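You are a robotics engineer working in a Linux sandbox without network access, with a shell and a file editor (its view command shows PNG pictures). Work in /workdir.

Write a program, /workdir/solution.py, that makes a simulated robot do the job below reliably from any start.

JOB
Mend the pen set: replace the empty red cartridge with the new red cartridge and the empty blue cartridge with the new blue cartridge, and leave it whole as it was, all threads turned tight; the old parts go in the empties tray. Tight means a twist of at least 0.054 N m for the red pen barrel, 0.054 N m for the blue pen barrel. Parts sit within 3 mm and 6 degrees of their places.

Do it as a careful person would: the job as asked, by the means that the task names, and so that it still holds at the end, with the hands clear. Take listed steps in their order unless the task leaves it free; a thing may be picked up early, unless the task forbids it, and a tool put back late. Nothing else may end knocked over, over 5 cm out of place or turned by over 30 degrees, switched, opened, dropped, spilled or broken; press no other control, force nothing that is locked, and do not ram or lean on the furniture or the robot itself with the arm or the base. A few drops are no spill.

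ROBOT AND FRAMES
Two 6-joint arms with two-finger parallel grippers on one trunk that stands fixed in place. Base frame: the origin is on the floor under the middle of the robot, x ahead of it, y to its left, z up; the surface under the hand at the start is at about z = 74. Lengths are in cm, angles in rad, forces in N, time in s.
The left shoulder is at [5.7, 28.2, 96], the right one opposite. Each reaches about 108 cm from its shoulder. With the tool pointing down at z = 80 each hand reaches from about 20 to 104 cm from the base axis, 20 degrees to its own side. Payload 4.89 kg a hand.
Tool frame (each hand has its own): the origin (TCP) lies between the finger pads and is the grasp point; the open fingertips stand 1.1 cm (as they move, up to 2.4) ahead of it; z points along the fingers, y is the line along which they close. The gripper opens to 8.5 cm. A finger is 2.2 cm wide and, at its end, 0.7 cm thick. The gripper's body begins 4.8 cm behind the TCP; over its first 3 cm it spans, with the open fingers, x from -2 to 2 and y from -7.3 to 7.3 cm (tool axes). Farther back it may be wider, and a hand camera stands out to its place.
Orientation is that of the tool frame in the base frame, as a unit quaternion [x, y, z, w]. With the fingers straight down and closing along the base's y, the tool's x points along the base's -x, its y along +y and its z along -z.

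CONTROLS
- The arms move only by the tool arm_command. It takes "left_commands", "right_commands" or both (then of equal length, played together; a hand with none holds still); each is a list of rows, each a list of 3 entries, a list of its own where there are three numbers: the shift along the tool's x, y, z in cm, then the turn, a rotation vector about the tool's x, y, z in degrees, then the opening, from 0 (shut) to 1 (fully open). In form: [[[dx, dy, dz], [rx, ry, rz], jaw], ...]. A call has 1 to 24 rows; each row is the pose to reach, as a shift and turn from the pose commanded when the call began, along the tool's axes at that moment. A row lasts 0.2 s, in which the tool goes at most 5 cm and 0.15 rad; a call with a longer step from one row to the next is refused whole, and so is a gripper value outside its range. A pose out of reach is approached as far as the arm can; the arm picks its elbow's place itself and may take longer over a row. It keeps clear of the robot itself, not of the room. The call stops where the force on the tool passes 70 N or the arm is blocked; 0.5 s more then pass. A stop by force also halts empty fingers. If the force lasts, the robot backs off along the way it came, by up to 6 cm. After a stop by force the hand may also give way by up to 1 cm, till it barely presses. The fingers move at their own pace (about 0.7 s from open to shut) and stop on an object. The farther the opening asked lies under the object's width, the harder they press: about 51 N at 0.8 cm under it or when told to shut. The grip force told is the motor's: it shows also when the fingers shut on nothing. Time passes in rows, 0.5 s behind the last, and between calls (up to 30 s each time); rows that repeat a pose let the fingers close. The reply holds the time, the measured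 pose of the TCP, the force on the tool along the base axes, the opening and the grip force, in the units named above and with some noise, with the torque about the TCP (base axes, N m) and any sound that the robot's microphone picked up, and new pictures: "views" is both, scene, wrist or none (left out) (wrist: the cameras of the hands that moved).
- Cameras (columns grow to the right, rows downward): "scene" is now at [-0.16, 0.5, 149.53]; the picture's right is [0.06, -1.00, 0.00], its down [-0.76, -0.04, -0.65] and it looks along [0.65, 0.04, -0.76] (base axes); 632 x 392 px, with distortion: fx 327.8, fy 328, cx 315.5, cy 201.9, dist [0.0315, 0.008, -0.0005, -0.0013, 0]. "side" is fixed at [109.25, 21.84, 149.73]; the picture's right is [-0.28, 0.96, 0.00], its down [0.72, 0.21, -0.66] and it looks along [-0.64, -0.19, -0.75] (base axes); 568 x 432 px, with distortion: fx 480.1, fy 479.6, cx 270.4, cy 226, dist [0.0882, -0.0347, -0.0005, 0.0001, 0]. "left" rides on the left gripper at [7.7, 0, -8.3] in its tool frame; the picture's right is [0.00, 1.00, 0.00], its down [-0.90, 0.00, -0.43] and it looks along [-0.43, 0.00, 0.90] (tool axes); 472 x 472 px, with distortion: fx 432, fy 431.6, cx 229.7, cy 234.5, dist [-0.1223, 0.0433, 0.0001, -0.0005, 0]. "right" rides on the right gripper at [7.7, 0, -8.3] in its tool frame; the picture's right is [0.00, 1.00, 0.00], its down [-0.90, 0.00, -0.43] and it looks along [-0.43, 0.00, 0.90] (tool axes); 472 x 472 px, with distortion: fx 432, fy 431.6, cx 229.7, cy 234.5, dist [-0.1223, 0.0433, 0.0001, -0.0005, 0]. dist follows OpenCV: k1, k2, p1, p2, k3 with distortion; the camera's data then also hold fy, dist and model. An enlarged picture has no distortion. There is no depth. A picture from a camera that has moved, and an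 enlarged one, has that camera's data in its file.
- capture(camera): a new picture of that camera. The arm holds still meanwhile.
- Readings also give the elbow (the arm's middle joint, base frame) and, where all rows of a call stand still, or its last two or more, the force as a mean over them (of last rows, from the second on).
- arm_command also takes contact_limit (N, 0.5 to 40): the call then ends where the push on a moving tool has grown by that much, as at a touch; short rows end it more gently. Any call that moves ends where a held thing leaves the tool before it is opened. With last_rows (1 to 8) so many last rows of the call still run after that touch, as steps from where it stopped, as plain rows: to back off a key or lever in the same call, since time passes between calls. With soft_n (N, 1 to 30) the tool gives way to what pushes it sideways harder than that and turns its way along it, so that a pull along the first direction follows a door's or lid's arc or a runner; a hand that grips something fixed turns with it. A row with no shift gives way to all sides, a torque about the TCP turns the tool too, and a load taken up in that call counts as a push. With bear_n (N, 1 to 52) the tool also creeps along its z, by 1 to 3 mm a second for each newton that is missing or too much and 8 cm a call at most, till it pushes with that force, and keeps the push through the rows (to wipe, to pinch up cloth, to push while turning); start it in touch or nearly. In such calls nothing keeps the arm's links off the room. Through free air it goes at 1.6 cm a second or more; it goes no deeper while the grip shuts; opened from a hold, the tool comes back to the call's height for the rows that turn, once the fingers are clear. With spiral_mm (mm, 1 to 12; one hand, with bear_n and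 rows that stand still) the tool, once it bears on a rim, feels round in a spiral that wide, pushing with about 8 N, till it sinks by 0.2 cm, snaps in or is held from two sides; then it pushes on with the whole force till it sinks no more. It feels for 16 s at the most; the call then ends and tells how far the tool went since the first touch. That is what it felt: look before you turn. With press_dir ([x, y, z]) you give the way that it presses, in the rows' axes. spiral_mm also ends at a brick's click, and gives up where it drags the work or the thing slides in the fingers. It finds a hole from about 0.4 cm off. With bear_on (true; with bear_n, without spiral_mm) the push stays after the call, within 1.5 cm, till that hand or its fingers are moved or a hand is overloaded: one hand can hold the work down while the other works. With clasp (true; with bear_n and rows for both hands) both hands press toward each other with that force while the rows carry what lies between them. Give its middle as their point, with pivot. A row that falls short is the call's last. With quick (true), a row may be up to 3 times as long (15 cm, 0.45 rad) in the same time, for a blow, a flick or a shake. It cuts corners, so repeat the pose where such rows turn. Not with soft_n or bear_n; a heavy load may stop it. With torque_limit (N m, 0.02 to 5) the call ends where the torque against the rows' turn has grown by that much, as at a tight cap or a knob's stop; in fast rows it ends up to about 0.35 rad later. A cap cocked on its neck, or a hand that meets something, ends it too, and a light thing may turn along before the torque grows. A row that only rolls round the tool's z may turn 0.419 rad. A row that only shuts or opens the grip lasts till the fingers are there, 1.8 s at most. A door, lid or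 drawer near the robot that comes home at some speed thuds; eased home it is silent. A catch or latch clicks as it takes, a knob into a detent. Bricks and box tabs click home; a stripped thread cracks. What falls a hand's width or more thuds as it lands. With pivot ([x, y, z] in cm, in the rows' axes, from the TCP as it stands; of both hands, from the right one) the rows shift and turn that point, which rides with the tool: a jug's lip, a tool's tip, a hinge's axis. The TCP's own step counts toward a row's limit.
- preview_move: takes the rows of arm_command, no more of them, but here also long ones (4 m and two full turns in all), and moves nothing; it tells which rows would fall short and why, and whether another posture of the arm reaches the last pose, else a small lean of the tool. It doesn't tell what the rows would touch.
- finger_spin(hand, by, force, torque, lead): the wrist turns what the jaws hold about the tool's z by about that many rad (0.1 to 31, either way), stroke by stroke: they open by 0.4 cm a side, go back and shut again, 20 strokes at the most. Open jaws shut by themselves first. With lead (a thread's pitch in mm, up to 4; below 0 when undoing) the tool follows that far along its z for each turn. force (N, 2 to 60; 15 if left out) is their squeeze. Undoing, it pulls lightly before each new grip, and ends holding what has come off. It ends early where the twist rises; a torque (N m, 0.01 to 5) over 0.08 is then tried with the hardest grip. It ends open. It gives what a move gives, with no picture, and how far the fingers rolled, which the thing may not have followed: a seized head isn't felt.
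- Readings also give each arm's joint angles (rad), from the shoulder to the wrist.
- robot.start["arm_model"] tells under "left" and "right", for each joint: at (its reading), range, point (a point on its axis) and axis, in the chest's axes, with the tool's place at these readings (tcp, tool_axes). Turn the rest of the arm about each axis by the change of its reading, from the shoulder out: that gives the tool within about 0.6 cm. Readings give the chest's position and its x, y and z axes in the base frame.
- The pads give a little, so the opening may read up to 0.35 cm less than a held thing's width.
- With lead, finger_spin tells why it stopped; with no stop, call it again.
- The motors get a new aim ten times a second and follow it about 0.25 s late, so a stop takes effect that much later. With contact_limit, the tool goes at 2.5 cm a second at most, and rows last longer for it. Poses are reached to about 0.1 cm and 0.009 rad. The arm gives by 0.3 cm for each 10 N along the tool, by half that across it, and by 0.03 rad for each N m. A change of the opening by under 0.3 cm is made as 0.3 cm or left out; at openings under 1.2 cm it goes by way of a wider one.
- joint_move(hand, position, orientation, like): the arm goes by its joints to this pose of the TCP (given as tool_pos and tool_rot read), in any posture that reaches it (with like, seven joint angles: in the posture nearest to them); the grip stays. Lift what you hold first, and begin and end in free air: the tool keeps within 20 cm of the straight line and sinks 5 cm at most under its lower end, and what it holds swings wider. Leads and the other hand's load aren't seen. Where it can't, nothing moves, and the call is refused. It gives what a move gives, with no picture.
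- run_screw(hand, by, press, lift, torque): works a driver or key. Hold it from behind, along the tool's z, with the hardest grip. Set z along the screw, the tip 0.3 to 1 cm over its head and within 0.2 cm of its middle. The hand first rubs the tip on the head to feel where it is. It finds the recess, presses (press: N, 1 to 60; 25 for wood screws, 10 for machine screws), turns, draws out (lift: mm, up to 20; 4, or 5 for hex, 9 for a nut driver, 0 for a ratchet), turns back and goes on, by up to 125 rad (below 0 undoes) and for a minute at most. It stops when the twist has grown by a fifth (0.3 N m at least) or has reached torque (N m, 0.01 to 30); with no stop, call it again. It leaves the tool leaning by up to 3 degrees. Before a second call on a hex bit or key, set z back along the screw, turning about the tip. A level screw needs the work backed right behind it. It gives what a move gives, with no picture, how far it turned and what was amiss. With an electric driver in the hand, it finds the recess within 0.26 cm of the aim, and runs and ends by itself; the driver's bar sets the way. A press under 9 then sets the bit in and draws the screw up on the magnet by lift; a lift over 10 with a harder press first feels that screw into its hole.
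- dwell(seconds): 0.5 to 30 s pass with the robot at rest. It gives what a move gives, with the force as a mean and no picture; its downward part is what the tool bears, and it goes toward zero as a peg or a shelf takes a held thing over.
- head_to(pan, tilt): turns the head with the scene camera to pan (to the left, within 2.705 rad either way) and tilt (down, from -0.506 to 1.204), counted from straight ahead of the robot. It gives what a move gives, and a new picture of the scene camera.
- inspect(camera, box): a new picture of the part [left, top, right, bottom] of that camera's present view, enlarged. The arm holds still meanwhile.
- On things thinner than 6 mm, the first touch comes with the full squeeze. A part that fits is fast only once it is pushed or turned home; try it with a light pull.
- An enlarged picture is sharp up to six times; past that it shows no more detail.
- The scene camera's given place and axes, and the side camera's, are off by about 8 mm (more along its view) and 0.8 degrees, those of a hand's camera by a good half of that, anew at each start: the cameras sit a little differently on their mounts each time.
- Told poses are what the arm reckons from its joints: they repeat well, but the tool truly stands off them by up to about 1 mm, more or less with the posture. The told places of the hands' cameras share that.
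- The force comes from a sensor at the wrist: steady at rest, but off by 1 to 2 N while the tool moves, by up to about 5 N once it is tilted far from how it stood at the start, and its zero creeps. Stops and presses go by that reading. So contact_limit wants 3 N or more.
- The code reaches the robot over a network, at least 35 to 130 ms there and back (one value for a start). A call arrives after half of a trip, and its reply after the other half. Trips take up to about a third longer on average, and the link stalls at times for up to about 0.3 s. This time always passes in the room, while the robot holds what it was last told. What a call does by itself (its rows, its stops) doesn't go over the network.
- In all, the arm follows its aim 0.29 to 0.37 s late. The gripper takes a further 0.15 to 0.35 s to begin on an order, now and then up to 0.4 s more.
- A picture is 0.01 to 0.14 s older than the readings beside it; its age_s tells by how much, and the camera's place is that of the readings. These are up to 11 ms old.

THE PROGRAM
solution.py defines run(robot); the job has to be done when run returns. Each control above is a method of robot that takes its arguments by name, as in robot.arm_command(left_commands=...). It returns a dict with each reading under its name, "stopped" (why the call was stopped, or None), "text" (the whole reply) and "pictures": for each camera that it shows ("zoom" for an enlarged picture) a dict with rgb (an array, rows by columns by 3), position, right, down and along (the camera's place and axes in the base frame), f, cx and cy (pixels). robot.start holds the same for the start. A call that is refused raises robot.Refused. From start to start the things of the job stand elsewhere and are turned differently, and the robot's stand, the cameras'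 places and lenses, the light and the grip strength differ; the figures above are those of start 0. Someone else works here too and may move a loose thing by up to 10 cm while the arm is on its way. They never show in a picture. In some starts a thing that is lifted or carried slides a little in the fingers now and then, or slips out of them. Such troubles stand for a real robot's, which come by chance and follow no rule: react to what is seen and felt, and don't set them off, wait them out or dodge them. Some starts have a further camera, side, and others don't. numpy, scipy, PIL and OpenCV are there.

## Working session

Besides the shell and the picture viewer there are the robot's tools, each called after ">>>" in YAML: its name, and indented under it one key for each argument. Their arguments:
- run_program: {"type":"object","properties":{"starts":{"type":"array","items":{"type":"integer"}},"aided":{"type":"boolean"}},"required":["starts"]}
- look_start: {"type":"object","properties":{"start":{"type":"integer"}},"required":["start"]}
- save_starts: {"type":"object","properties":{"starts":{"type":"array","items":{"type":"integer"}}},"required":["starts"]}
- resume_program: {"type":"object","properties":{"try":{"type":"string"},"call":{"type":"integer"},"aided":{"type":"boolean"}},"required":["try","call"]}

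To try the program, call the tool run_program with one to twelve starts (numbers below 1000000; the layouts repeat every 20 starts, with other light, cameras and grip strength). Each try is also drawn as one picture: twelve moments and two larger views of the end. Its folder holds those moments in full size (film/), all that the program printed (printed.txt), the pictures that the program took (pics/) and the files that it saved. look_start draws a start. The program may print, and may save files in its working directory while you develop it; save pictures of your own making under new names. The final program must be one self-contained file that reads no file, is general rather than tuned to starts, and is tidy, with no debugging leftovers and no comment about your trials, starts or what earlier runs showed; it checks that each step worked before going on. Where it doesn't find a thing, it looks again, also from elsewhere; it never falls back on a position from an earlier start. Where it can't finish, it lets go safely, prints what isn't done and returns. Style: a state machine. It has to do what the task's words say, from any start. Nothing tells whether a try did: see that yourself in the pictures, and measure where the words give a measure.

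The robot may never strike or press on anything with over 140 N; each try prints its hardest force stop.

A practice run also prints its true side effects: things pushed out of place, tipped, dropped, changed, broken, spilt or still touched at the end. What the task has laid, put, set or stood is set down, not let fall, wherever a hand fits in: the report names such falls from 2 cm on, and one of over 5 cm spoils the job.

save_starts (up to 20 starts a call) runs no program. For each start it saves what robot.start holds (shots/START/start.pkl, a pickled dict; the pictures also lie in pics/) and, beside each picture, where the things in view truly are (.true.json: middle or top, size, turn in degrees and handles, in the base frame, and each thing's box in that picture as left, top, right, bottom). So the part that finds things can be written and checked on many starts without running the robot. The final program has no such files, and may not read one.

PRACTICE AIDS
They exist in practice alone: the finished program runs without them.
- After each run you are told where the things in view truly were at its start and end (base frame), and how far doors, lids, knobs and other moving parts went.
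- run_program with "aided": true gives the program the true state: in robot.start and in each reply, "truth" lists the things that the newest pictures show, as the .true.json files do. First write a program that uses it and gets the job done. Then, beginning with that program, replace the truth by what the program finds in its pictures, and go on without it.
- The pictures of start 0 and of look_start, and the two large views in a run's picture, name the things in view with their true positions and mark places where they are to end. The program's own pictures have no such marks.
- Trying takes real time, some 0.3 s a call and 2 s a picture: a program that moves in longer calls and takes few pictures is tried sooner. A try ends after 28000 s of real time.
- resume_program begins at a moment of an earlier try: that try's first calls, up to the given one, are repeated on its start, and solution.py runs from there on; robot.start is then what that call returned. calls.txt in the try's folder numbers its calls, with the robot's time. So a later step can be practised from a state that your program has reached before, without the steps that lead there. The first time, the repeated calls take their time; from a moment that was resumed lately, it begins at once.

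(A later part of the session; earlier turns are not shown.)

```bash
cd /workdir; cat > tab.py <<'E'
import json,glob,pickle
for s in range(20):
    th={}
    for f in glob.glob(f'shots/{s}/pics/*.true.json'):
        for t in json.load(open(f))['things']:
            if 'centre' in t: th[t['name']]=t
    d=pickle.load(open(f'shots/{s}/start.pkl','rb'))
    print('==',s,list(d['pictures']),d['left_tool_pos'],d['right_tool_pos'],d['head pan, tilt'],d['chest position'])
    for n,t in sorted(th.items()): print('   ',n,t['centre'],t['size'],t['yaw'],t['foot_top_z'])
E
python3 tab.py
```

```text
== 0 ['scene', 'right', 'left', 'side'] [58.54, 27.59, 109.17] [63.76, -15.49, 101.17] [0.059, 0.859] [0.03, -0.01, 96.0]
    barrel rest [69.6, 27.4, 76.2] [11.0, 5.0, 2.8] -91.0 [74.8, 77.6]
    black cartridge [61.4, -13.0, 77.1] [0.7, 0.7, 3.8] -91.0 [75.2, 79.0]
    blue cartridge [65.8, -9.1, 77.1] [0.7, 0.7, 3.8] -91.0 [75.2, 79.0]
    blue nib section [60.5, 0.8, 79.3] [1.6, 1.5, 4.1] -93.0 [77.2, 81.3]
    blue pen barrel [60.5, 0.8, 84.2] [1.6, 1.5, 7.2] -93.0 [80.6, 87.9]
    cartridge holder [63.6, -13.0, 75.6] [12.0, 8.0, 1.7] -91.0 [74.8, 76.5]
    empties tray [59.6, 27.5, 76.0] [10.0, 7.5, 2.5] -91.0 [74.8, 77.3]
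    green cartridge [61.4, -9.0, 77.1] [0.7, 0.7, 3.8] -91.0 [75.2, 79.0]
    pen stand [60.7, 5.0, 77.3] [18.0, 10.0, 5.0] -93.0 [74.8, 79.8]
    red cartridge [61.3, -17.0, 77.1] [0.7, 0.7, 3.8] -91.0 [75.2, 79.0]
    red nib section [60.9, 9.2, 79.3] [1.6, 1.5, 4.1] -93.0 [77.2, 81.3]
    red pen barrel [60.9, 9.2, 84.2] [1.6, 1.5, 7.2] -93.0 [80.6, 87.9]
    teal work mat [62.8, 7.5, 74.4] [64.0, 28.0, 0.8] -91.0 [74.0, 74.8]
    tester pen leaflet [89.7, 8.3, 87.3] [42.0, 19.3, 26.5] -89.0 [74.0, 100.5]
== 1 ['scene', 'right', 'left', 'side'] [65.59, 22.9, 108.57] [60.26, -30.03, 106.63] [0.035, 0.862] [-0.01, 0.03, 96.01]
    barrel rest [70.1, 18.3, 76.2] [11.0, 5.0, 2.8] -90.0 [74.8, 77.6]
    black cartridge [62.4, -22.3, 77.1] [0.7, 0.7, 3.8] -90.0 [75.2, 79.0]
    blue cartridge [66.8, -18.2, 77.1] [0.7, 0.7, 3.8] -90.0 [75.2, 79.0]
    blue nib section [60.6, -6.7, 79.3] [1.6, 1.5, 4.1] -99.0 [77.2, 81.3]
    blue pen barrel [60.6, -6.7, 84.2] [1.6, 1.5, 7.2] -99.0 [80.6, 87.9]
    cartridge holder [64.6, -22.2, 75.6] [12.0, 8.0, 1.7] -90.0 [74.8, 76.5]
    empties tray [60.1, 18.2, 76.0] [10.0, 7.5, 2.5] -90.0 [74.8, 77.3]
    green cartridge [62.4, -18.3, 77.1] [0.7, 0.7, 3.8] -90.0 [75.2, 79.0]
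    pen stand [61.3, -2.6, 77.3] [18.0, 10.0, 5.0] -99.0 [74.8, 79.8]
    red cartridge [62.4, -26.3, 77.1] [0.7, 0.7, 3.8] -90.0 [75.2, 79.0]
    red nib section [61.9, 1.6, 79.3] [1.6, 1.5, 4.1] -99.0 [77.2, 81.3]
    red pen barrel [61.9, 1.6, 84.2] [1.6, 1.5, 7.2] -99.0 [80.6, 87.9]
    teal work mat [63.6, -1.7, 74.4] [64.0, 28.0, 0.8] -90.0 [74.0, 74.8]
    tester pen leaflet [89.2, 0.3, 87.3] [42.0, 19.3, 26.5] -91.0 [74.0, 100.5]
== 2 ['scene', 'right', 'left', 'side'] [57.74, 18.96, 103.41] [58.32, -19.04, 108.67] [0.023, 0.756] [0.01, 0.02, 96.02]
    barrel rest [84.6, 19.3, 76.2] [11.0, 5.0, 2.8] -89.0 [74.8, 77.6]
    black cartridge [77.4, -21.3, 77.1] [0.7, 0.7, 3.8] -89.0 [75.2, 79.0]
    blue cartridge [81.8, -17.3, 77.1] [0.7, 0.7, 3.8] -89.0 [75.2, 79.0]
    blue nib section [75.8, -2.8, 79.3] [1.6, 1.5, 4.1] -108.0 [77.2, 81.3]
    blue pen barrel [75.8, -2.8, 84.2] [1.6, 1.5, 7.2] -108.0 [80.6, 87.9]
    cartridge holder [79.6, -21.3, 75.6] [12.0, 8.0, 1.7] -89.0 [74.8, 76.5]
    empties tray [74.6, 19.2, 76.0] [10.0, 7.5, 2.5] -89.0 [74.8, 77.3]
    green cartridge [77.4, -17.3, 77.1] [0.7, 0.7, 3.8] -89.0 [75.2, 79.0]
    pen stand [77.1, 1.2, 77.3] [18.0, 10.0, 5.0] -108.0 [74.8, 79.8]
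    red cartridge [77.4, -25.3, 77.1] [0.7, 0.7, 3.8] -89.0 [75.2, 79.0]
    red nib section [78.5, 5.2, 79.3] [1.6, 1.5, 4.1] -108.0 [77.2, 81.3]
    red pen barrel [78.5, 5.2, 84.2] [1.6, 1.5, 7.2] -108.0 [80.6, 87.9]
    teal work mat [78.4, -0.8, 74.4] [64.0, 28.0, 0.8] -89.0 [74.0, 74.8]
== 3 ['scene', 'right', 'left', 'side'] [66.5, 35.1, 104.71] [62.79, -21.51, 103.49] [-0.01, 0.782] [0.0, -0.01, 96.0]
    barrel rest [79.4, 28.0, 76.2] [11.0, 5.0, 2.8] -90.0 [74.8, 77.6]
    black cartridge [71.9, -12.5, 77.1] [0.7, 0.7, 3.8] -90.0 [75.2, 79.0]
    blue cartridge [76.3, -8.5, 77.1] [0.7, 0.7, 3.8] -90.0 [75.2, 79.0]
    blue nib section [77.3, 1.2, 79.3] [1.6, 1.5, 4.1] -101.0 [77.2, 81.3]
    blue pen barrel [77.3, 1.2, 84.2] [1.6, 1.5, 7.2] -101.0 [80.6, 87.9]
    cartridge holder [74.1, -12.5, 75.6] [12.0, 8.0, 1.7] -90.0 [74.8, 76.5]
    empties tray [65.9, 6.4, 76.0] [10.0, 7.5, 2.5] -95.0 [74.8, 77.3]
    green cartridge [71.9, -8.5, 77.1] [0.7, 0.7, 3.8] -90.0 [75.2, 79.0]
    pen stand [78.1, 5.3, 77.3] [18.0, 10.0, 5.0] -101.0 [74.8, 79.8]
    red cartridge [71.9, -16.5, 77.1] [0.7, 0.7, 3.8] -90.0 [75.2, 79.0]
    red nib section [78.9, 9.4, 79.3] [1.6, 1.5, 4.1] -101.0 [77.2, 81.3]
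    red pen barrel [78.9, 9.4, 84.2] [1.6, 1.5, 7.2] -101.0 [80.6, 87.9]
    teal work mat [73.0, 8.0, 74.4] [64.0, 28.0, 0.8] -90.0 [74.0, 74.8]
== 4 ['scene', 'right', 'left', 'side'] [60.04, 36.67, 109.03] [53.9, -15.41, 104.66] [0.072, 0.813] [-0.0, -0.01, 96.0]
    barrel rest [73.7, 30.8, 76.2] [11.0, 5.0, 2.8] -88.0 [74.8, 77.6]
    black cartridge [67.2, -9.9, 77.1] [0.7, 0.7, 3.8] -88.0 [75.2, 79.0]
    blue cartridge [71.5, -5.7, 77.1] [0.7, 0.7, 3.8] -88.0 [75.2, 79.0]
    blue nib section [68.1, 3.5, 79.3] [1.6, 1.5, 4.1] -77.0 [77.2, 81.3]
    blue pen barrel [68.1, 3.5, 84.2] [1.6, 1.5, 7.2] -77.0 [80.6, 87.9]
    cartridge holder [69.4, -9.8, 75.6] [12.0, 8.0, 1.7] -88.0 [74.8, 76.5]
    empties tray [63.7, 30.6, 76.0] [10.0, 7.5, 2.5] -88.0 [74.8, 77.3]
    green cartridge [67.1, -5.9, 77.1] [0.7, 0.7, 3.8] -88.0 [75.2, 79.0]
    pen stand [67.2, 7.5, 77.3] [18.0, 10.0, 5.0] -77.0 [74.8, 79.8]
    red cartridge [67.3, -13.9, 77.1] [0.7, 0.7, 3.8] -88.0 [75.2, 79.0]
    red nib section [66.2, 11.6, 79.3] [1.6, 1.5, 4.1] -77.0 [77.2, 81.3]
    red pen barrel [66.2, 11.6, 84.2] [1.6, 1.5, 7.2] -77.0 [80.6, 87.9]
    teal work mat [67.8, 10.7, 74.4] [64.0, 28.0, 0.8] -88.0 [74.0, 74.8]
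== 5 ['scene', 'right', 'left', 'side'] [52.73, 19.1, 110.93] [53.9, -30.03, 103.46] [-0.129, 0.815] [0.0, 0.02, 95.98]
    barrel rest [75.3, 11.5, 76.2] [11.0, 5.0, 2.8] -91.0 [74.8, 77.6]
    black cartridge [66.8, -28.8, 77.1] [0.7, 0.7, 3.8] -91.0 [75.2, 79.0]
    blue cartridge [71.3, -24.9, 77.1] [0.7, 0.7, 3.8] -91.0 [75.2, 79.0]
    blue nib section [70.9, -13.1, 79.3] [1.6, 1.5, 4.1] -104.0 [77.2, 81.3]
    blue pen barrel [70.9, -13.1, 84.2] [1.6, 1.5, 7.2] -104.0 [80.6, 87.9]
    cartridge holder [69.0, -28.9, 75.6] [12.0, 8.0, 1.7] -91.0 [74.8, 76.5]
    empties tray [65.3, 11.7, 76.0] [10.0, 7.5, 2.5] -91.0 [74.8, 77.3]
    green cartridge [66.9, -24.8, 77.1] [0.7, 0.7, 3.8] -91.0 [75.2, 79.0]
    pen stand [71.9, -9.0, 77.3] [18.0, 10.0, 5.0] -104.0 [74.8, 79.8]
    red cartridge [66.7, -32.8, 77.1] [0.7, 0.7, 3.8] -91.0 [75.2, 79.0]
    red nib section [72.9, -4.9, 79.3] [1.6, 1.5, 4.1] -104.0 [77.2, 81.3]
    red pen barrel [72.9, -4.9, 84.2] [1.6, 1.5, 7.2] -104.0 [80.6, 87.9]
    teal work mat [68.4, -8.4, 74.4] [64.0, 28.0, 0.8] -91.0 [74.0, 74.8]
== 6 ['scene', 'right', 'left', 'side'] [56.07, 31.07, 105.85] [53.84, -15.59, 107.42] [0.103, 0.843] [0.02, 0.02, 96.0]
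    barrel rest [75.2, 22.2, 76.2] [11.0, 5.0, 2.8] -92.0 [74.8, 77.6]
    black cartridge [66.1, -18.0, 77.1] [0.7, 0.7, 3.8] -92.0 [75.2, 79.0]
    blue cartridge [70.6, -14.2, 77.1] [0.7, 0.7, 3.8] -92.0 [75.2, 79.0]
    blue nib section [64.4, 0.6, 79.3] [1.6, 1.5, 4.1] -110.0 [77.2, 81.3]
    blue pen barrel [64.4, 0.6, 84.2] [1.6, 1.5, 7.2] -110.0 [80.6, 87.9]
    cartridge holder [68.3, -18.1, 75.6] [12.0, 8.0, 1.7] -92.0 [74.8, 76.5]
    empties tray [65.2, 22.5, 76.0] [10.0, 7.5, 2.5] -92.0 [74.8, 77.3]
    green cartridge [66.2, -14.0, 77.1] [0.7, 0.7, 3.8] -92.0 [75.2, 79.0]
    pen stand [65.8, 4.5, 77.3] [18.0, 10.0, 5.0] -110.0 [74.8, 79.8]
    red cartridge [66.0, -22.0, 77.1] [0.7, 0.7, 3.8] -92.0 [75.2, 79.0]
    red nib section [67.3, 8.5, 79.3] [1.6, 1.5, 4.1] -110.0 [77.2, 81.3]
    red pen barrel [67.3, 8.5, 84.2] [1.6, 1.5, 7.2] -110.0 [80.6, 87.9]
    teal work mat [68.0, 2.4, 74.4] [64.0, 28.0, 0.8] -92.0 [74.0, 74.8]
== 7 ['scene', 'right', 'left', 'side'] [61.37, 25.43, 101.13] [67.79, -34.1, 105.92] [0.133, 0.803] [0.01, 0.0, 96.0]
    barrel rest [73.9, 23.5, 76.2] [11.0, 5.0, 2.8] -89.0 [74.8, 77.6]
    black cartridge [66.8, -17.1, 77.1] [0.7, 0.7, 3.8] -89.0 [75.2, 79.0]
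    blue cartridge [71.2, -13.0, 77.1] [0.7, 0.7, 3.8] -89.0 [75.2, 79.0]
    blue nib section [71.7, -3.6, 79.3] [1.6, 1.5, 4.1] -92.0 [77.2, 81.3]
    blue pen barrel [71.7, -3.6, 84.2] [1.6, 1.5, 7.2] -92.0 [80.6, 87.9]
    cartridge holder [69.0, -17.0, 75.6] [12.0, 8.0, 1.7] -89.0 [74.8, 76.5]
    empties tray [63.9, 23.4, 76.0] [10.0, 7.5, 2.5] -89.0 [74.8, 77.3]
    glue tin [90.0, -63.0, 90.9] [7.2, 7.2, 1.8] 180.0 [90.0, 91.8]
    green cartridge [66.8, -13.1, 77.1] [0.7, 0.7, 3.8] -89.0 [75.2, 79.0]
    mounting board [70.0, -63.0, 90.1] [15.0, 11.0, 0.2] -90.0 [90.0, 90.2]
    pen stand [71.9, 0.6, 77.3] [18.0, 10.0, 5.0] -92.0 [74.8, 79.8]
    red cartridge [66.9, -21.1, 77.1] [0.7, 0.7, 3.8] -89.0 [75.2, 79.0]
    red nib section [72.0, 4.8, 79.3] [1.6, 1.5, 4.1] -92.0 [77.2, 81.3]
    red pen barrel [72.0, 4.8, 84.2] [1.6, 1.5, 7.2] -92.0 [80.6, 87.9]
    teal work mat [67.7, 3.4, 74.4] [64.0, 28.0, 0.8] -89.0 [74.0, 74.8]
== 8 ['scene', 'right', 'left', 'side'] [65.97, 34.82, 104.93] [55.89, -23.35, 104.61] [-0.017, 0.843] [0.0, 0.01, 95.99]
    barrel rest [69.8, 28.0, 76.2] [11.0, 5.0, 2.8] -89.0 [74.8, 77.6]
    black cartridge [62.6, -12.6, 77.1] [0.7, 0.7, 3.8] -89.0 [75.2, 79.0]
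    blue cartridge [67.0, -8.5, 77.1] [0.7, 0.7, 3.8] -89.0 [75.2, 79.0]
    blue nib section [68.8, 6.9, 79.3] [1.6, 1.5, 4.1] -90.0 [77.2, 81.3]
    blue pen barrel [68.8, 6.9, 84.2] [1.6, 1.5, 7.2] -90.0 [80.6, 87.9]
    cartridge holder [64.8, -12.5, 75.6] [12.0, 8.0, 1.7] -89.0 [74.8, 76.5]
    empties tray [56.7, 6.7, 76.0] [10.0, 7.5, 2.5] -166.0 [74.8, 77.3]
    green cartridge [62.6, -8.6, 77.1] [0.7, 0.7, 3.8] -89.0 [75.2, 79.0]
    mounting board [65.0, -58.0, 90.1] [15.0, 11.0, 0.2] -90.0 [90.0, 90.2]
    pen stand [68.8, 11.1, 77.3] [18.0, 10.0, 5.0] -90.0 [74.8, 79.8]
    red cartridge [62.7, -16.6, 77.1] [0.7, 0.7, 3.8] -89.0 [75.2, 79.0]
    red nib section [68.8, 15.3, 79.3] [1.6, 1.5, 4.1] -90.0 [77.2, 81.3]
    red pen barrel [68.8, 15.3, 84.2] [1.6, 1.5, 7.2] -90.0 [80.6, 87.9]
    teal work mat [63.6, 8.0, 74.4] [64.0, 28.0, 0.8] -89.0 [74.0, 74.8]
    tester pen leaflet [90.3, 12.9, 87.3] [42.0, 19.3, 26.5] -89.0 [74.0, 100.5]
== 9 ['scene', 'right', 'left', 'side'] [57.22, 16.41, 107.12] [57.93, -28.99, 111.82] [0.024, 0.803] [0.01, -0.0, 95.99]
    barrel rest [79.4, 19.8, 76.2] [11.0, 5.0, 2.8] -92.0 [74.8, 77.6]
    black cartridge [70.7, -20.5, 77.1] [0.7, 0.7, 3.8] -92.0 [75.2, 79.0]
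    blue cartridge [75.2, -16.6, 77.1] [0.7, 0.7, 3.8] -92.0 [75.2, 79.0]
    blue nib section [67.0, -5.6, 79.3] [1.6, 1.5, 4.1] -144.0 [77.2, 81.3]
    blue pen barrel [67.0, -5.6, 84.2] [1.6, 1.5, 7.2] -144.0 [80.6, 87.9]
    cartridge holder [72.9, -20.5, 75.6] [12.0, 8.0, 1.7] -92.0 [74.8, 76.5]
    empties tray [69.4, 20.1, 76.0] [10.0, 7.5, 2.5] -92.0 [74.8, 77.3]
    green cartridge [70.8, -16.5, 77.1] [0.7, 0.7, 3.8] -92.0 [75.2, 79.0]
    pen stand [70.4, -3.1, 77.3] [18.0, 10.0, 5.0] -144.0 [74.8, 79.8]
    red cartridge [70.5, -24.5, 77.1] [0.7, 0.7, 3.8] -92.0 [75.2, 79.0]
    red nib section [73.8, -0.6, 79.3] [1.6, 1.5, 4.1] -144.0 [77.2, 81.3]
    red pen barrel [73.8, -0.6, 84.2] [1.6, 1.5, 7.2] -144.0 [80.6, 87.9]
    teal work mat [72.4, 0.0, 74.4] [64.0, 28.0, 0.8] -92.0 [74.0, 74.8]
== 10 ['scene', 'right', 'left', 'side'] [55.58, 7.03, 108.51] [59.72, -44.94, 109.66] [-0.18, 0.829] [0.0, 0.0, 96.01]
    barrel rest [69.8, 6.1, 76.2] [11.0, 5.0, 2.8] -91.0 [74.8, 77.6]
    black cartridge [61.2, -34.2, 77.1] [0.7, 0.7, 3.8] -91.0 [75.2, 79.0]
    blue cartridge [65.7, -30.3, 77.1] [0.7, 0.7, 3.8] -91.0 [75.2, 79.0]
    blue nib section [65.3, -17.2, 79.3] [1.6, 1.5, 4.1] -102.0 [77.2, 81.3]
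    blue pen barrel [65.3, -17.2, 84.2] [1.6, 1.5, 7.2] -102.0 [80.6, 87.9]
    cartridge holder [63.4, -34.3, 75.6] [12.0, 8.0, 1.7] -91.0 [74.8, 76.5]
    empties tray [59.8, 6.3, 76.0] [10.0, 7.5, 2.5] -91.0 [74.8, 77.3]
    green cartridge [61.3, -30.2, 77.1] [0.7, 0.7, 3.8] -91.0 [75.2, 79.0]
    mounting board [65.0, -78.0, 90.1] [15.0, 11.0, 0.2] -90.0 [90.0, 90.2]
    pen stand [66.2, -13.1, 77.3] [18.0, 10.0, 5.0] -102.0 [74.8, 79.8]
    red cartridge [61.1, -38.2, 77.1] [0.7, 0.7, 3.8] -91.0 [75.2, 79.0]
    red nib section [67.1, -9.0, 79.3] [1.6, 1.5, 4.1] -102.0 [77.2, 81.3]
    red pen barrel [67.1, -9.0, 84.2] [1.6, 1.5, 7.2] -102.0 [80.6, 87.9]
    teal work mat [62.9, -13.7, 74.4] [64.0, 28.0, 0.8] -91.0 [74.0, 74.8]
== 11 ['scene', 'right', 'left', 'side'] [56.13, 24.97, 107.33] [52.3, -20.04, 109.74] [0.044, 0.833] [0.0, -0.02, 96.0]
    barrel rest [73.5, 26.1, 76.2] [11.0, 5.0, 2.8] -90.0 [74.8, 77.6]
    black cartridge [65.7, -14.4, 77.1] [0.7, 0.7, 3.8] -90.0 [75.2, 79.0]
    blue cartridge [70.1, -10.4, 77.1] [0.7, 0.7, 3.8] -90.0 [75.2, 79.0]
    blue nib section [64.6, 4.5, 79.3] [1.6, 1.5, 4.1] -79.0 [77.2, 81.3]
    blue pen barrel [64.6, 4.5, 84.2] [1.6, 1.5, 7.2] -79.0 [80.6, 87.9]
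    cartridge holder [67.9, -14.4, 75.6] [12.0, 8.0, 1.7] -90.0 [74.8, 76.5]
    empties tray [63.5, 26.1, 76.0] [10.0, 7.5, 2.5] -90.0 [74.8, 77.3]
    green cartridge [65.7, -10.4, 77.1] [0.7, 0.7, 3.8] -90.0 [75.2, 79.0]
    pen stand [63.8, 8.6, 77.3] [18.0, 10.0, 5.0] -79.0 [74.8, 79.8]
    red cartridge [65.7, -18.4, 77.1] [0.7, 0.7, 3.8] -90.0 [75.2, 79.0]
    red nib section [63.0, 12.7, 79.3] [1.6, 1.5, 4.1] -79.0 [77.2, 81.3]
    red pen barrel [63.0, 12.7, 84.2] [1.6, 1.5, 7.2] -79.0 [80.6, 87.9]
    teal work mat [66.9, 6.1, 74.4] [64.0, 28.0, 0.8] -90.0 [74.0, 74.8]
== 12 ['scene', 'right', 'left', 'side'] [64.36, 14.62, 102.55] [52.64, -30.78, 102.68] [-0.136, 0.787] [-0.01, -0.0, 96.0]
    barrel rest [78.4, 13.9, 76.2] [11.0, 5.0, 2.8] -89.0 [74.8, 77.6]
    black cartridge [71.7, -26.7, 77.1] [0.7, 0.7, 3.8] -89.0 [75.2, 79.0]
    blue cartridge [76.0, -22.6, 77.1] [0.7, 0.7, 3.8] -89.0 [75.2, 79.0]
    blue nib section [77.4, -12.4, 79.3] [1.6, 1.5, 4.1] -93.0 [77.2, 81.3]
    blue pen barrel [77.4, -12.4, 84.2] [1.6, 1.5, 7.2] -93.0 [80.6, 87.9]
    cartridge holder [73.9, -26.7, 75.6] [12.0, 8.0, 1.7] -89.0 [74.8, 76.5]
    empties tray [68.4, 13.7, 76.0] [10.0, 7.5, 2.5] -89.0 [74.8, 77.3]
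    green cartridge [71.6, -22.7, 77.1] [0.7, 0.7, 3.8] -89.0 [75.2, 79.0]
    pen stand [77.6, -8.2, 77.3] [18.0, 10.0, 5.0] -93.0 [74.8, 79.8]
    red cartridge [71.8, -30.7, 77.1] [0.7, 0.7, 3.8] -89.0 [75.2, 79.0]
    red nib section [77.8, -4.0, 79.3] [1.6, 1.5, 4.1] -93.0 [77.2, 81.3]
    red pen barrel [77.8, -4.0, 84.2] [1.6, 1.5, 7.2] -93.0 [80.6, 87.9]
    teal work mat [72.4, -6.2, 74.4] [64.0, 28.0, 0.8] -89.0 [74.0, 74.8]
== 13 ['scene', 'right', 'left', 'side'] [52.43, 19.76, 110.32] [55.4, -33.66, 102.21] [-0.014, 0.866] [0.0, 0.01, 96.02]
    barrel rest [69.0, 12.2, 76.2] [11.0, 5.0, 2.8] -88.0 [74.8, 77.6]
    black cartridge [62.5, -28.5, 77.1] [0.7, 0.7, 3.8] -88.0 [75.2, 79.0]
    blue cartridge [66.8, -24.4, 77.1] [0.7, 0.7, 3.8] -88.0 [75.2, 79.0]
    blue nib section [65.4, -8.9, 79.3] [1.6, 1.5, 4.1] -71.0 [77.2, 81.3]
    blue pen barrel [65.4, -8.9, 84.2] [1.6, 1.5, 7.2] -71.0 [80.6, 87.9]
    cartridge holder [64.7, -28.4, 75.6] [12.0, 8.0, 1.7] -88.0 [74.8, 76.5]
    empties tray [59.0, 11.9, 76.0] [10.0, 7.5, 2.5] -88.0 [74.8, 77.3]
    green cartridge [62.4, -24.5, 77.1] [0.7, 0.7, 3.8] -88.0 [75.2, 79.0]
    pen stand [64.1, -4.9, 77.3] [18.0, 10.0, 5.0] -71.0 [74.8, 79.8]
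    red cartridge [62.6, -32.5, 77.1] [0.7, 0.7, 3.8] -88.0 [75.2, 79.0]
    red nib section [62.7, -0.9, 79.3] [1.6, 1.5, 4.1] -71.0 [77.2, 81.3]
    red pen barrel [62.7, -0.9, 84.2] [1.6, 1.5, 7.2] -71.0 [80.6, 87.9]
    teal work mat [63.1, -8.0, 74.4] [64.0, 28.0, 0.8] -88.0 [74.0, 74.8]
== 14 ['scene', 'right', 'left', 'side'] [57.22, 19.41, 107.83] [51.51, -35.89, 107.34] [-0.23, 0.892] [0.01, -0.0, 95.99]
    barrel rest [69.1, 18.1, 76.2] [11.0, 5.0, 2.8] -89.0 [74.8, 77.6]
    black cartridge [62.0, -22.5, 77.1] [0.7, 0.7, 3.8] -89.0 [75.2, 79.0]
    blue cartridge [66.3, -18.5, 77.1] [0.7, 0.7, 3.8] -89.0 [75.2, 79.0]
    blue nib section [67.6, -8.3, 79.3] [1.6, 1.5, 4.1] -79.0 [77.2, 81.3]
    blue pen barrel [67.6, -8.3, 84.2] [1.6, 1.5, 7.2] -79.0 [80.6, 87.9]
    cartridge holder [64.2, -22.5, 75.6] [12.0, 8.0, 1.7] -89.0 [74.8, 76.5]
    empties tray [52.7, -5.8, 76.0] [10.0, 7.5, 2.5] -91.0 [74.8, 77.3]
    green cartridge [61.9, -18.5, 77.1] [0.7, 0.7, 3.8] -89.0 [75.2, 79.0]
    mounting board [65.0, -68.0, 90.1] [15.0, 11.0, 0.2] -90.0 [90.0, 90.2]
    pen stand [66.8, -4.1, 77.3] [18.0, 10.0, 5.0] -79.0 [74.8, 79.8]
    red cartridge [62.0, -26.5, 77.1] [0.7, 0.7, 3.8] -89.0 [75.2, 79.0]
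    red nib section [66.0, 0.0, 79.3] [1.6, 1.5, 4.1] -79.0 [77.2, 81.3]
    red pen barrel [66.0, 0.0, 84.2] [1.6, 1.5, 7.2] -79.0 [80.6, 87.9]
    teal work mat [62.9, -2.0, 74.4] [64.0, 28.0, 0.8] -89.0 [74.0, 74.8]
== 15 ['scene', 'right', 'left', 'side'] [56.15, 35.73, 111.96] [61.64, -19.83, 101.68] [0.038, 0.846] [0.01, 0.02, 96.02]
    barrel rest [74.8, 28.1, 76.2] [11.0, 5.0, 2.8] -90.0 [74.8, 77.6]
    black cartridge [66.8, -12.3, 77.1] [0.7, 0.7, 3.8] -90.0 [75.2, 79.0]
    blue cartridge [71.2, -8.3, 77.1] [0.7, 0.7, 3.8] -90.0 [75.2, 79.0]
    blue nib section [62.3, 3.8, 79.3] [1.6, 1.5, 4.1] -115.0 [77.2, 81.3]
    blue pen barrel [62.3, 3.8, 84.2] [1.6, 1.5, 7.2] -115.0 [80.6, 87.9]
    cartridge holder [69.0, -12.3, 75.6] [12.0, 8.0, 1.7] -90.0 [74.8, 76.5]
    empties tray [64.8, 28.2, 76.0] [10.0, 7.5, 2.5] -90.0 [74.8, 77.3]
    green cartridge [66.8, -8.3, 77.1] [0.7, 0.7, 3.8] -90.0 [75.2, 79.0]
    pen stand [64.0, 7.6, 77.3] [18.0, 10.0, 5.0] -115.0 [74.8, 79.8]
    red cartridge [66.7, -16.3, 77.1] [0.7, 0.7, 3.8] -90.0 [75.2, 79.0]
    red nib section [65.8, 11.4, 79.3] [1.6, 1.5, 4.1] -115.0 [77.2, 81.3]
    red pen barrel [65.8, 11.4, 84.2] [1.6, 1.5, 7.2] -115.0 [80.6, 87.9]
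    teal work mat [68.1, 8.2, 74.4] [64.0, 28.0, 0.8] -90.0 [74.0, 74.8]
    tester pen leaflet [93.7, 2.2, 87.3] [42.0, 19.3, 26.5] -90.0 [74.0, 100.5]
== 16 ['scene', 'right', 'left', 'side'] [54.18, 14.51, 104.04] [62.78, -37.6, 104.26] [-0.178, 0.862] [-0.01, 0.01, 95.99]
    barrel rest [70.1, 11.5, 76.2] [11.0, 5.0, 2.8] -90.0 [74.8, 77.6]
    black cartridge [62.4, -29.0, 77.1] [0.7, 0.7, 3.8] -90.0 [75.2, 79.0]
    blue cartridge [66.8, -25.0, 77.1] [0.7, 0.7, 3.8] -90.0 [75.2, 79.0]
    blue nib section [66.3, -15.6, 79.3] [1.6, 1.5, 4.1] -97.0 [77.2, 81.3]
    blue pen barrel [66.3, -15.6, 84.2] [1.6, 1.5, 7.2] -97.0 [80.6, 87.9]
    cartridge holder [64.6, -29.0, 75.6] [12.0, 8.0, 1.7] -90.0 [74.8, 76.5]
    empties tray [60.1, 11.5, 76.0] [10.0, 7.5, 2.5] -90.0 [74.8, 77.3]
    green cartridge [62.4, -25.0, 77.1] [0.7, 0.7, 3.8] -90.0 [75.2, 79.0]
    mounting board [65.0, -78.0, 90.1] [15.0, 11.0, 0.2] -90.0 [90.0, 90.2]
    pen stand [66.9, -11.5, 77.3] [18.0, 10.0, 5.0] -97.0 [74.8, 79.8]
    red cartridge [62.4, -33.0, 77.1] [0.7, 0.7, 3.8] -90.0 [75.2, 79.0]
    red nib section [67.4, -7.3, 79.3] [1.6, 1.5, 4.1] -97.0 [77.2, 81.3]
    red pen barrel [67.4, -7.3, 84.2] [1.6, 1.5, 7.2] -97.0 [80.6, 87.9]
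    teal work mat [63.6, -8.5, 74.4] [64.0, 28.0, 0.8] -90.0 [74.0, 74.8]
== 17 ['scene', 'right', 'left', 'side'] [56.05, 33.31, 102.53] [53.93, -15.19, 111.1] [0.056, 0.84] [0.03, -0.0, 96.0]
    barrel rest [69.1, 26.6, 76.2] [11.0, 5.0, 2.8] -91.0 [74.8, 77.6]
    black cartridge [60.9, -13.8, 77.1] [0.7, 0.7, 3.8] -91.0 [75.2, 79.0]
    blue cartridge [65.4, -9.8, 77.1] [0.7, 0.7, 3.8] -91.0 [75.2, 79.0]
    blue nib section [62.5, 0.8, 79.3] [1.6, 1.5, 4.1] -103.0 [77.2, 81.3]
    blue pen barrel [62.5, 0.8, 84.2] [1.6, 1.5, 7.2] -103.0 [80.6, 87.9]
    cartridge holder [63.1, -13.8, 75.6] [12.0, 8.0, 1.7] -91.0 [74.8, 76.5]
    empties tray [59.1, 26.7, 76.0] [10.0, 7.5, 2.5] -91.0 [74.8, 77.3]
    green cartridge [61.0, -9.8, 77.1] [0.7, 0.7, 3.8] -91.0 [75.2, 79.0]
    pen stand [63.4, 4.9, 77.3] [18.0, 10.0, 5.0] -103.0 [74.8, 79.8]
    red cartridge [60.9, -17.8, 77.1] [0.7, 0.7, 3.8] -91.0 [75.2, 79.0]
    red nib section [64.4, 9.0, 79.3] [1.6, 1.5, 4.1] -103.0 [77.2, 81.3]
    red pen barrel [64.4, 9.0, 84.2] [1.6, 1.5, 7.2] -103.0 [80.6, 87.9]
    teal work mat [62.4, 6.7, 74.4] [64.0, 28.0, 0.8] -91.0 [74.0, 74.8]
== 18 ['scene', 'right', 'left', 'side'] [53.36, 17.11, 103.46] [67.97, -34.0, 104.91] [-0.044, 0.84] [-0.0, -0.0, 96.0]
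    barrel rest [70.5, 12.1, 76.2] [11.0, 5.0, 2.8] -91.0 [74.8, 77.6]
    black cartridge [62.4, -28.3, 77.1] [0.7, 0.7, 3.8] -91.0 [75.2, 79.0]
    blue cartridge [66.8, -24.3, 77.1] [0.7, 0.7, 3.8] -91.0 [75.2, 79.0]
    blue nib section [66.2, -8.6, 79.3] [1.6, 1.5, 4.1] -64.0 [77.2, 81.3]
    blue pen barrel [66.2, -8.6, 84.2] [1.6, 1.5, 7.2] -64.0 [80.6, 87.9]
    cartridge holder [64.6, -28.3, 75.6] [12.0, 8.0, 1.7] -91.0 [74.8, 76.5]
    empties tray [60.5, 12.2, 76.0] [10.0, 7.5, 2.5] -91.0 [74.8, 77.3]
    green cartridge [62.4, -24.3, 77.1] [0.7, 0.7, 3.8] -91.0 [75.2, 79.0]
    pen stand [64.3, -4.8, 77.3] [18.0, 10.0, 5.0] -64.0 [74.8, 79.8]
    red cartridge [62.3, -32.3, 77.1] [0.7, 0.7, 3.8] -91.0 [75.2, 79.0]
    red nib section [62.4, -1.1, 79.3] [1.6, 1.5, 4.1] -64.0 [77.2, 81.3]
    red pen barrel [62.4, -1.1, 84.2] [1.6, 1.5, 7.2] -64.0 [80.6, 87.9]
    teal work mat [63.8, -7.8, 74.4] [64.0, 28.0, 0.8] -91.0 [74.0, 74.8]
    tester pen leaflet [90.1, -7.6, 87.3] [42.0, 19.3, 26.5] -90.0 [74.0, 100.5]
== 19 ['scene', 'right', 'left', 'side'] [59.81, 21.39, 105.83] [55.28, -30.99, 108.47] [-0.152, 0.77] [-0.01, 0.02, 95.99]
    barrel rest [80.1, 9.0, 76.2] [11.0, 5.0, 2.8] -91.0 [74.8, 77.6]
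    black cartridge [71.9, -31.4, 77.1] [0.7, 0.7, 3.8] -91.0 [75.2, 79.0]
    blue cartridge [76.4, -27.4, 77.1] [0.7, 0.7, 3.8] -91.0 [75.2, 79.0]
    blue nib section [75.4, -12.4, 79.3] [1.6, 1.5, 4.1] -86.0 [77.2, 81.3]
    blue pen barrel [75.4, -12.4, 84.2] [1.6, 1.5, 7.2] -86.0 [80.6, 87.9]
    cartridge holder [74.1, -31.4, 75.6] [12.0, 8.0, 1.7] -91.0 [74.8, 76.5]
    empties tray [70.1, 9.1, 76.0] [10.0, 7.5, 2.5] -91.0 [74.8, 77.3]
    green cartridge [72.0, -27.4, 77.1] [0.7, 0.7, 3.8] -91.0 [75.2, 79.0]
    pen stand [75.1, -8.2, 77.3] [18.0, 10.0, 5.0] -86.0 [74.8, 79.8]
    red cartridge [71.9, -35.4, 77.1] [0.7, 0.7, 3.8] -91.0 [75.2, 79.0]
    red nib section [74.9, -4.1, 79.3] [1.6, 1.5, 4.1] -86.0 [77.2, 81.3]
    red pen barrel [74.9, -4.1, 84.2] [1.6, 1.5, 7.2] -86.0 [80.6, 87.9]
    teal work mat [73.4, -10.9, 74.4] [64.0, 28.0, 0.8] -91.0 [74.0, 74.8]
```

```bash
cd /workdir; mkdir -p v; python3 -c "
from PIL import Image
for k in range(2):
    W=Image.new('RGB',(632*3,392*4))
    for i in range(10):
        s=k*10+i
        W.paste(Image.open(f'shots/{s}/pics/000_scene.png'),((i%3)*632,(i//3)*392))
    W.save(f'v/scenes{k}.png')
"
```

```text
(no output)
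```

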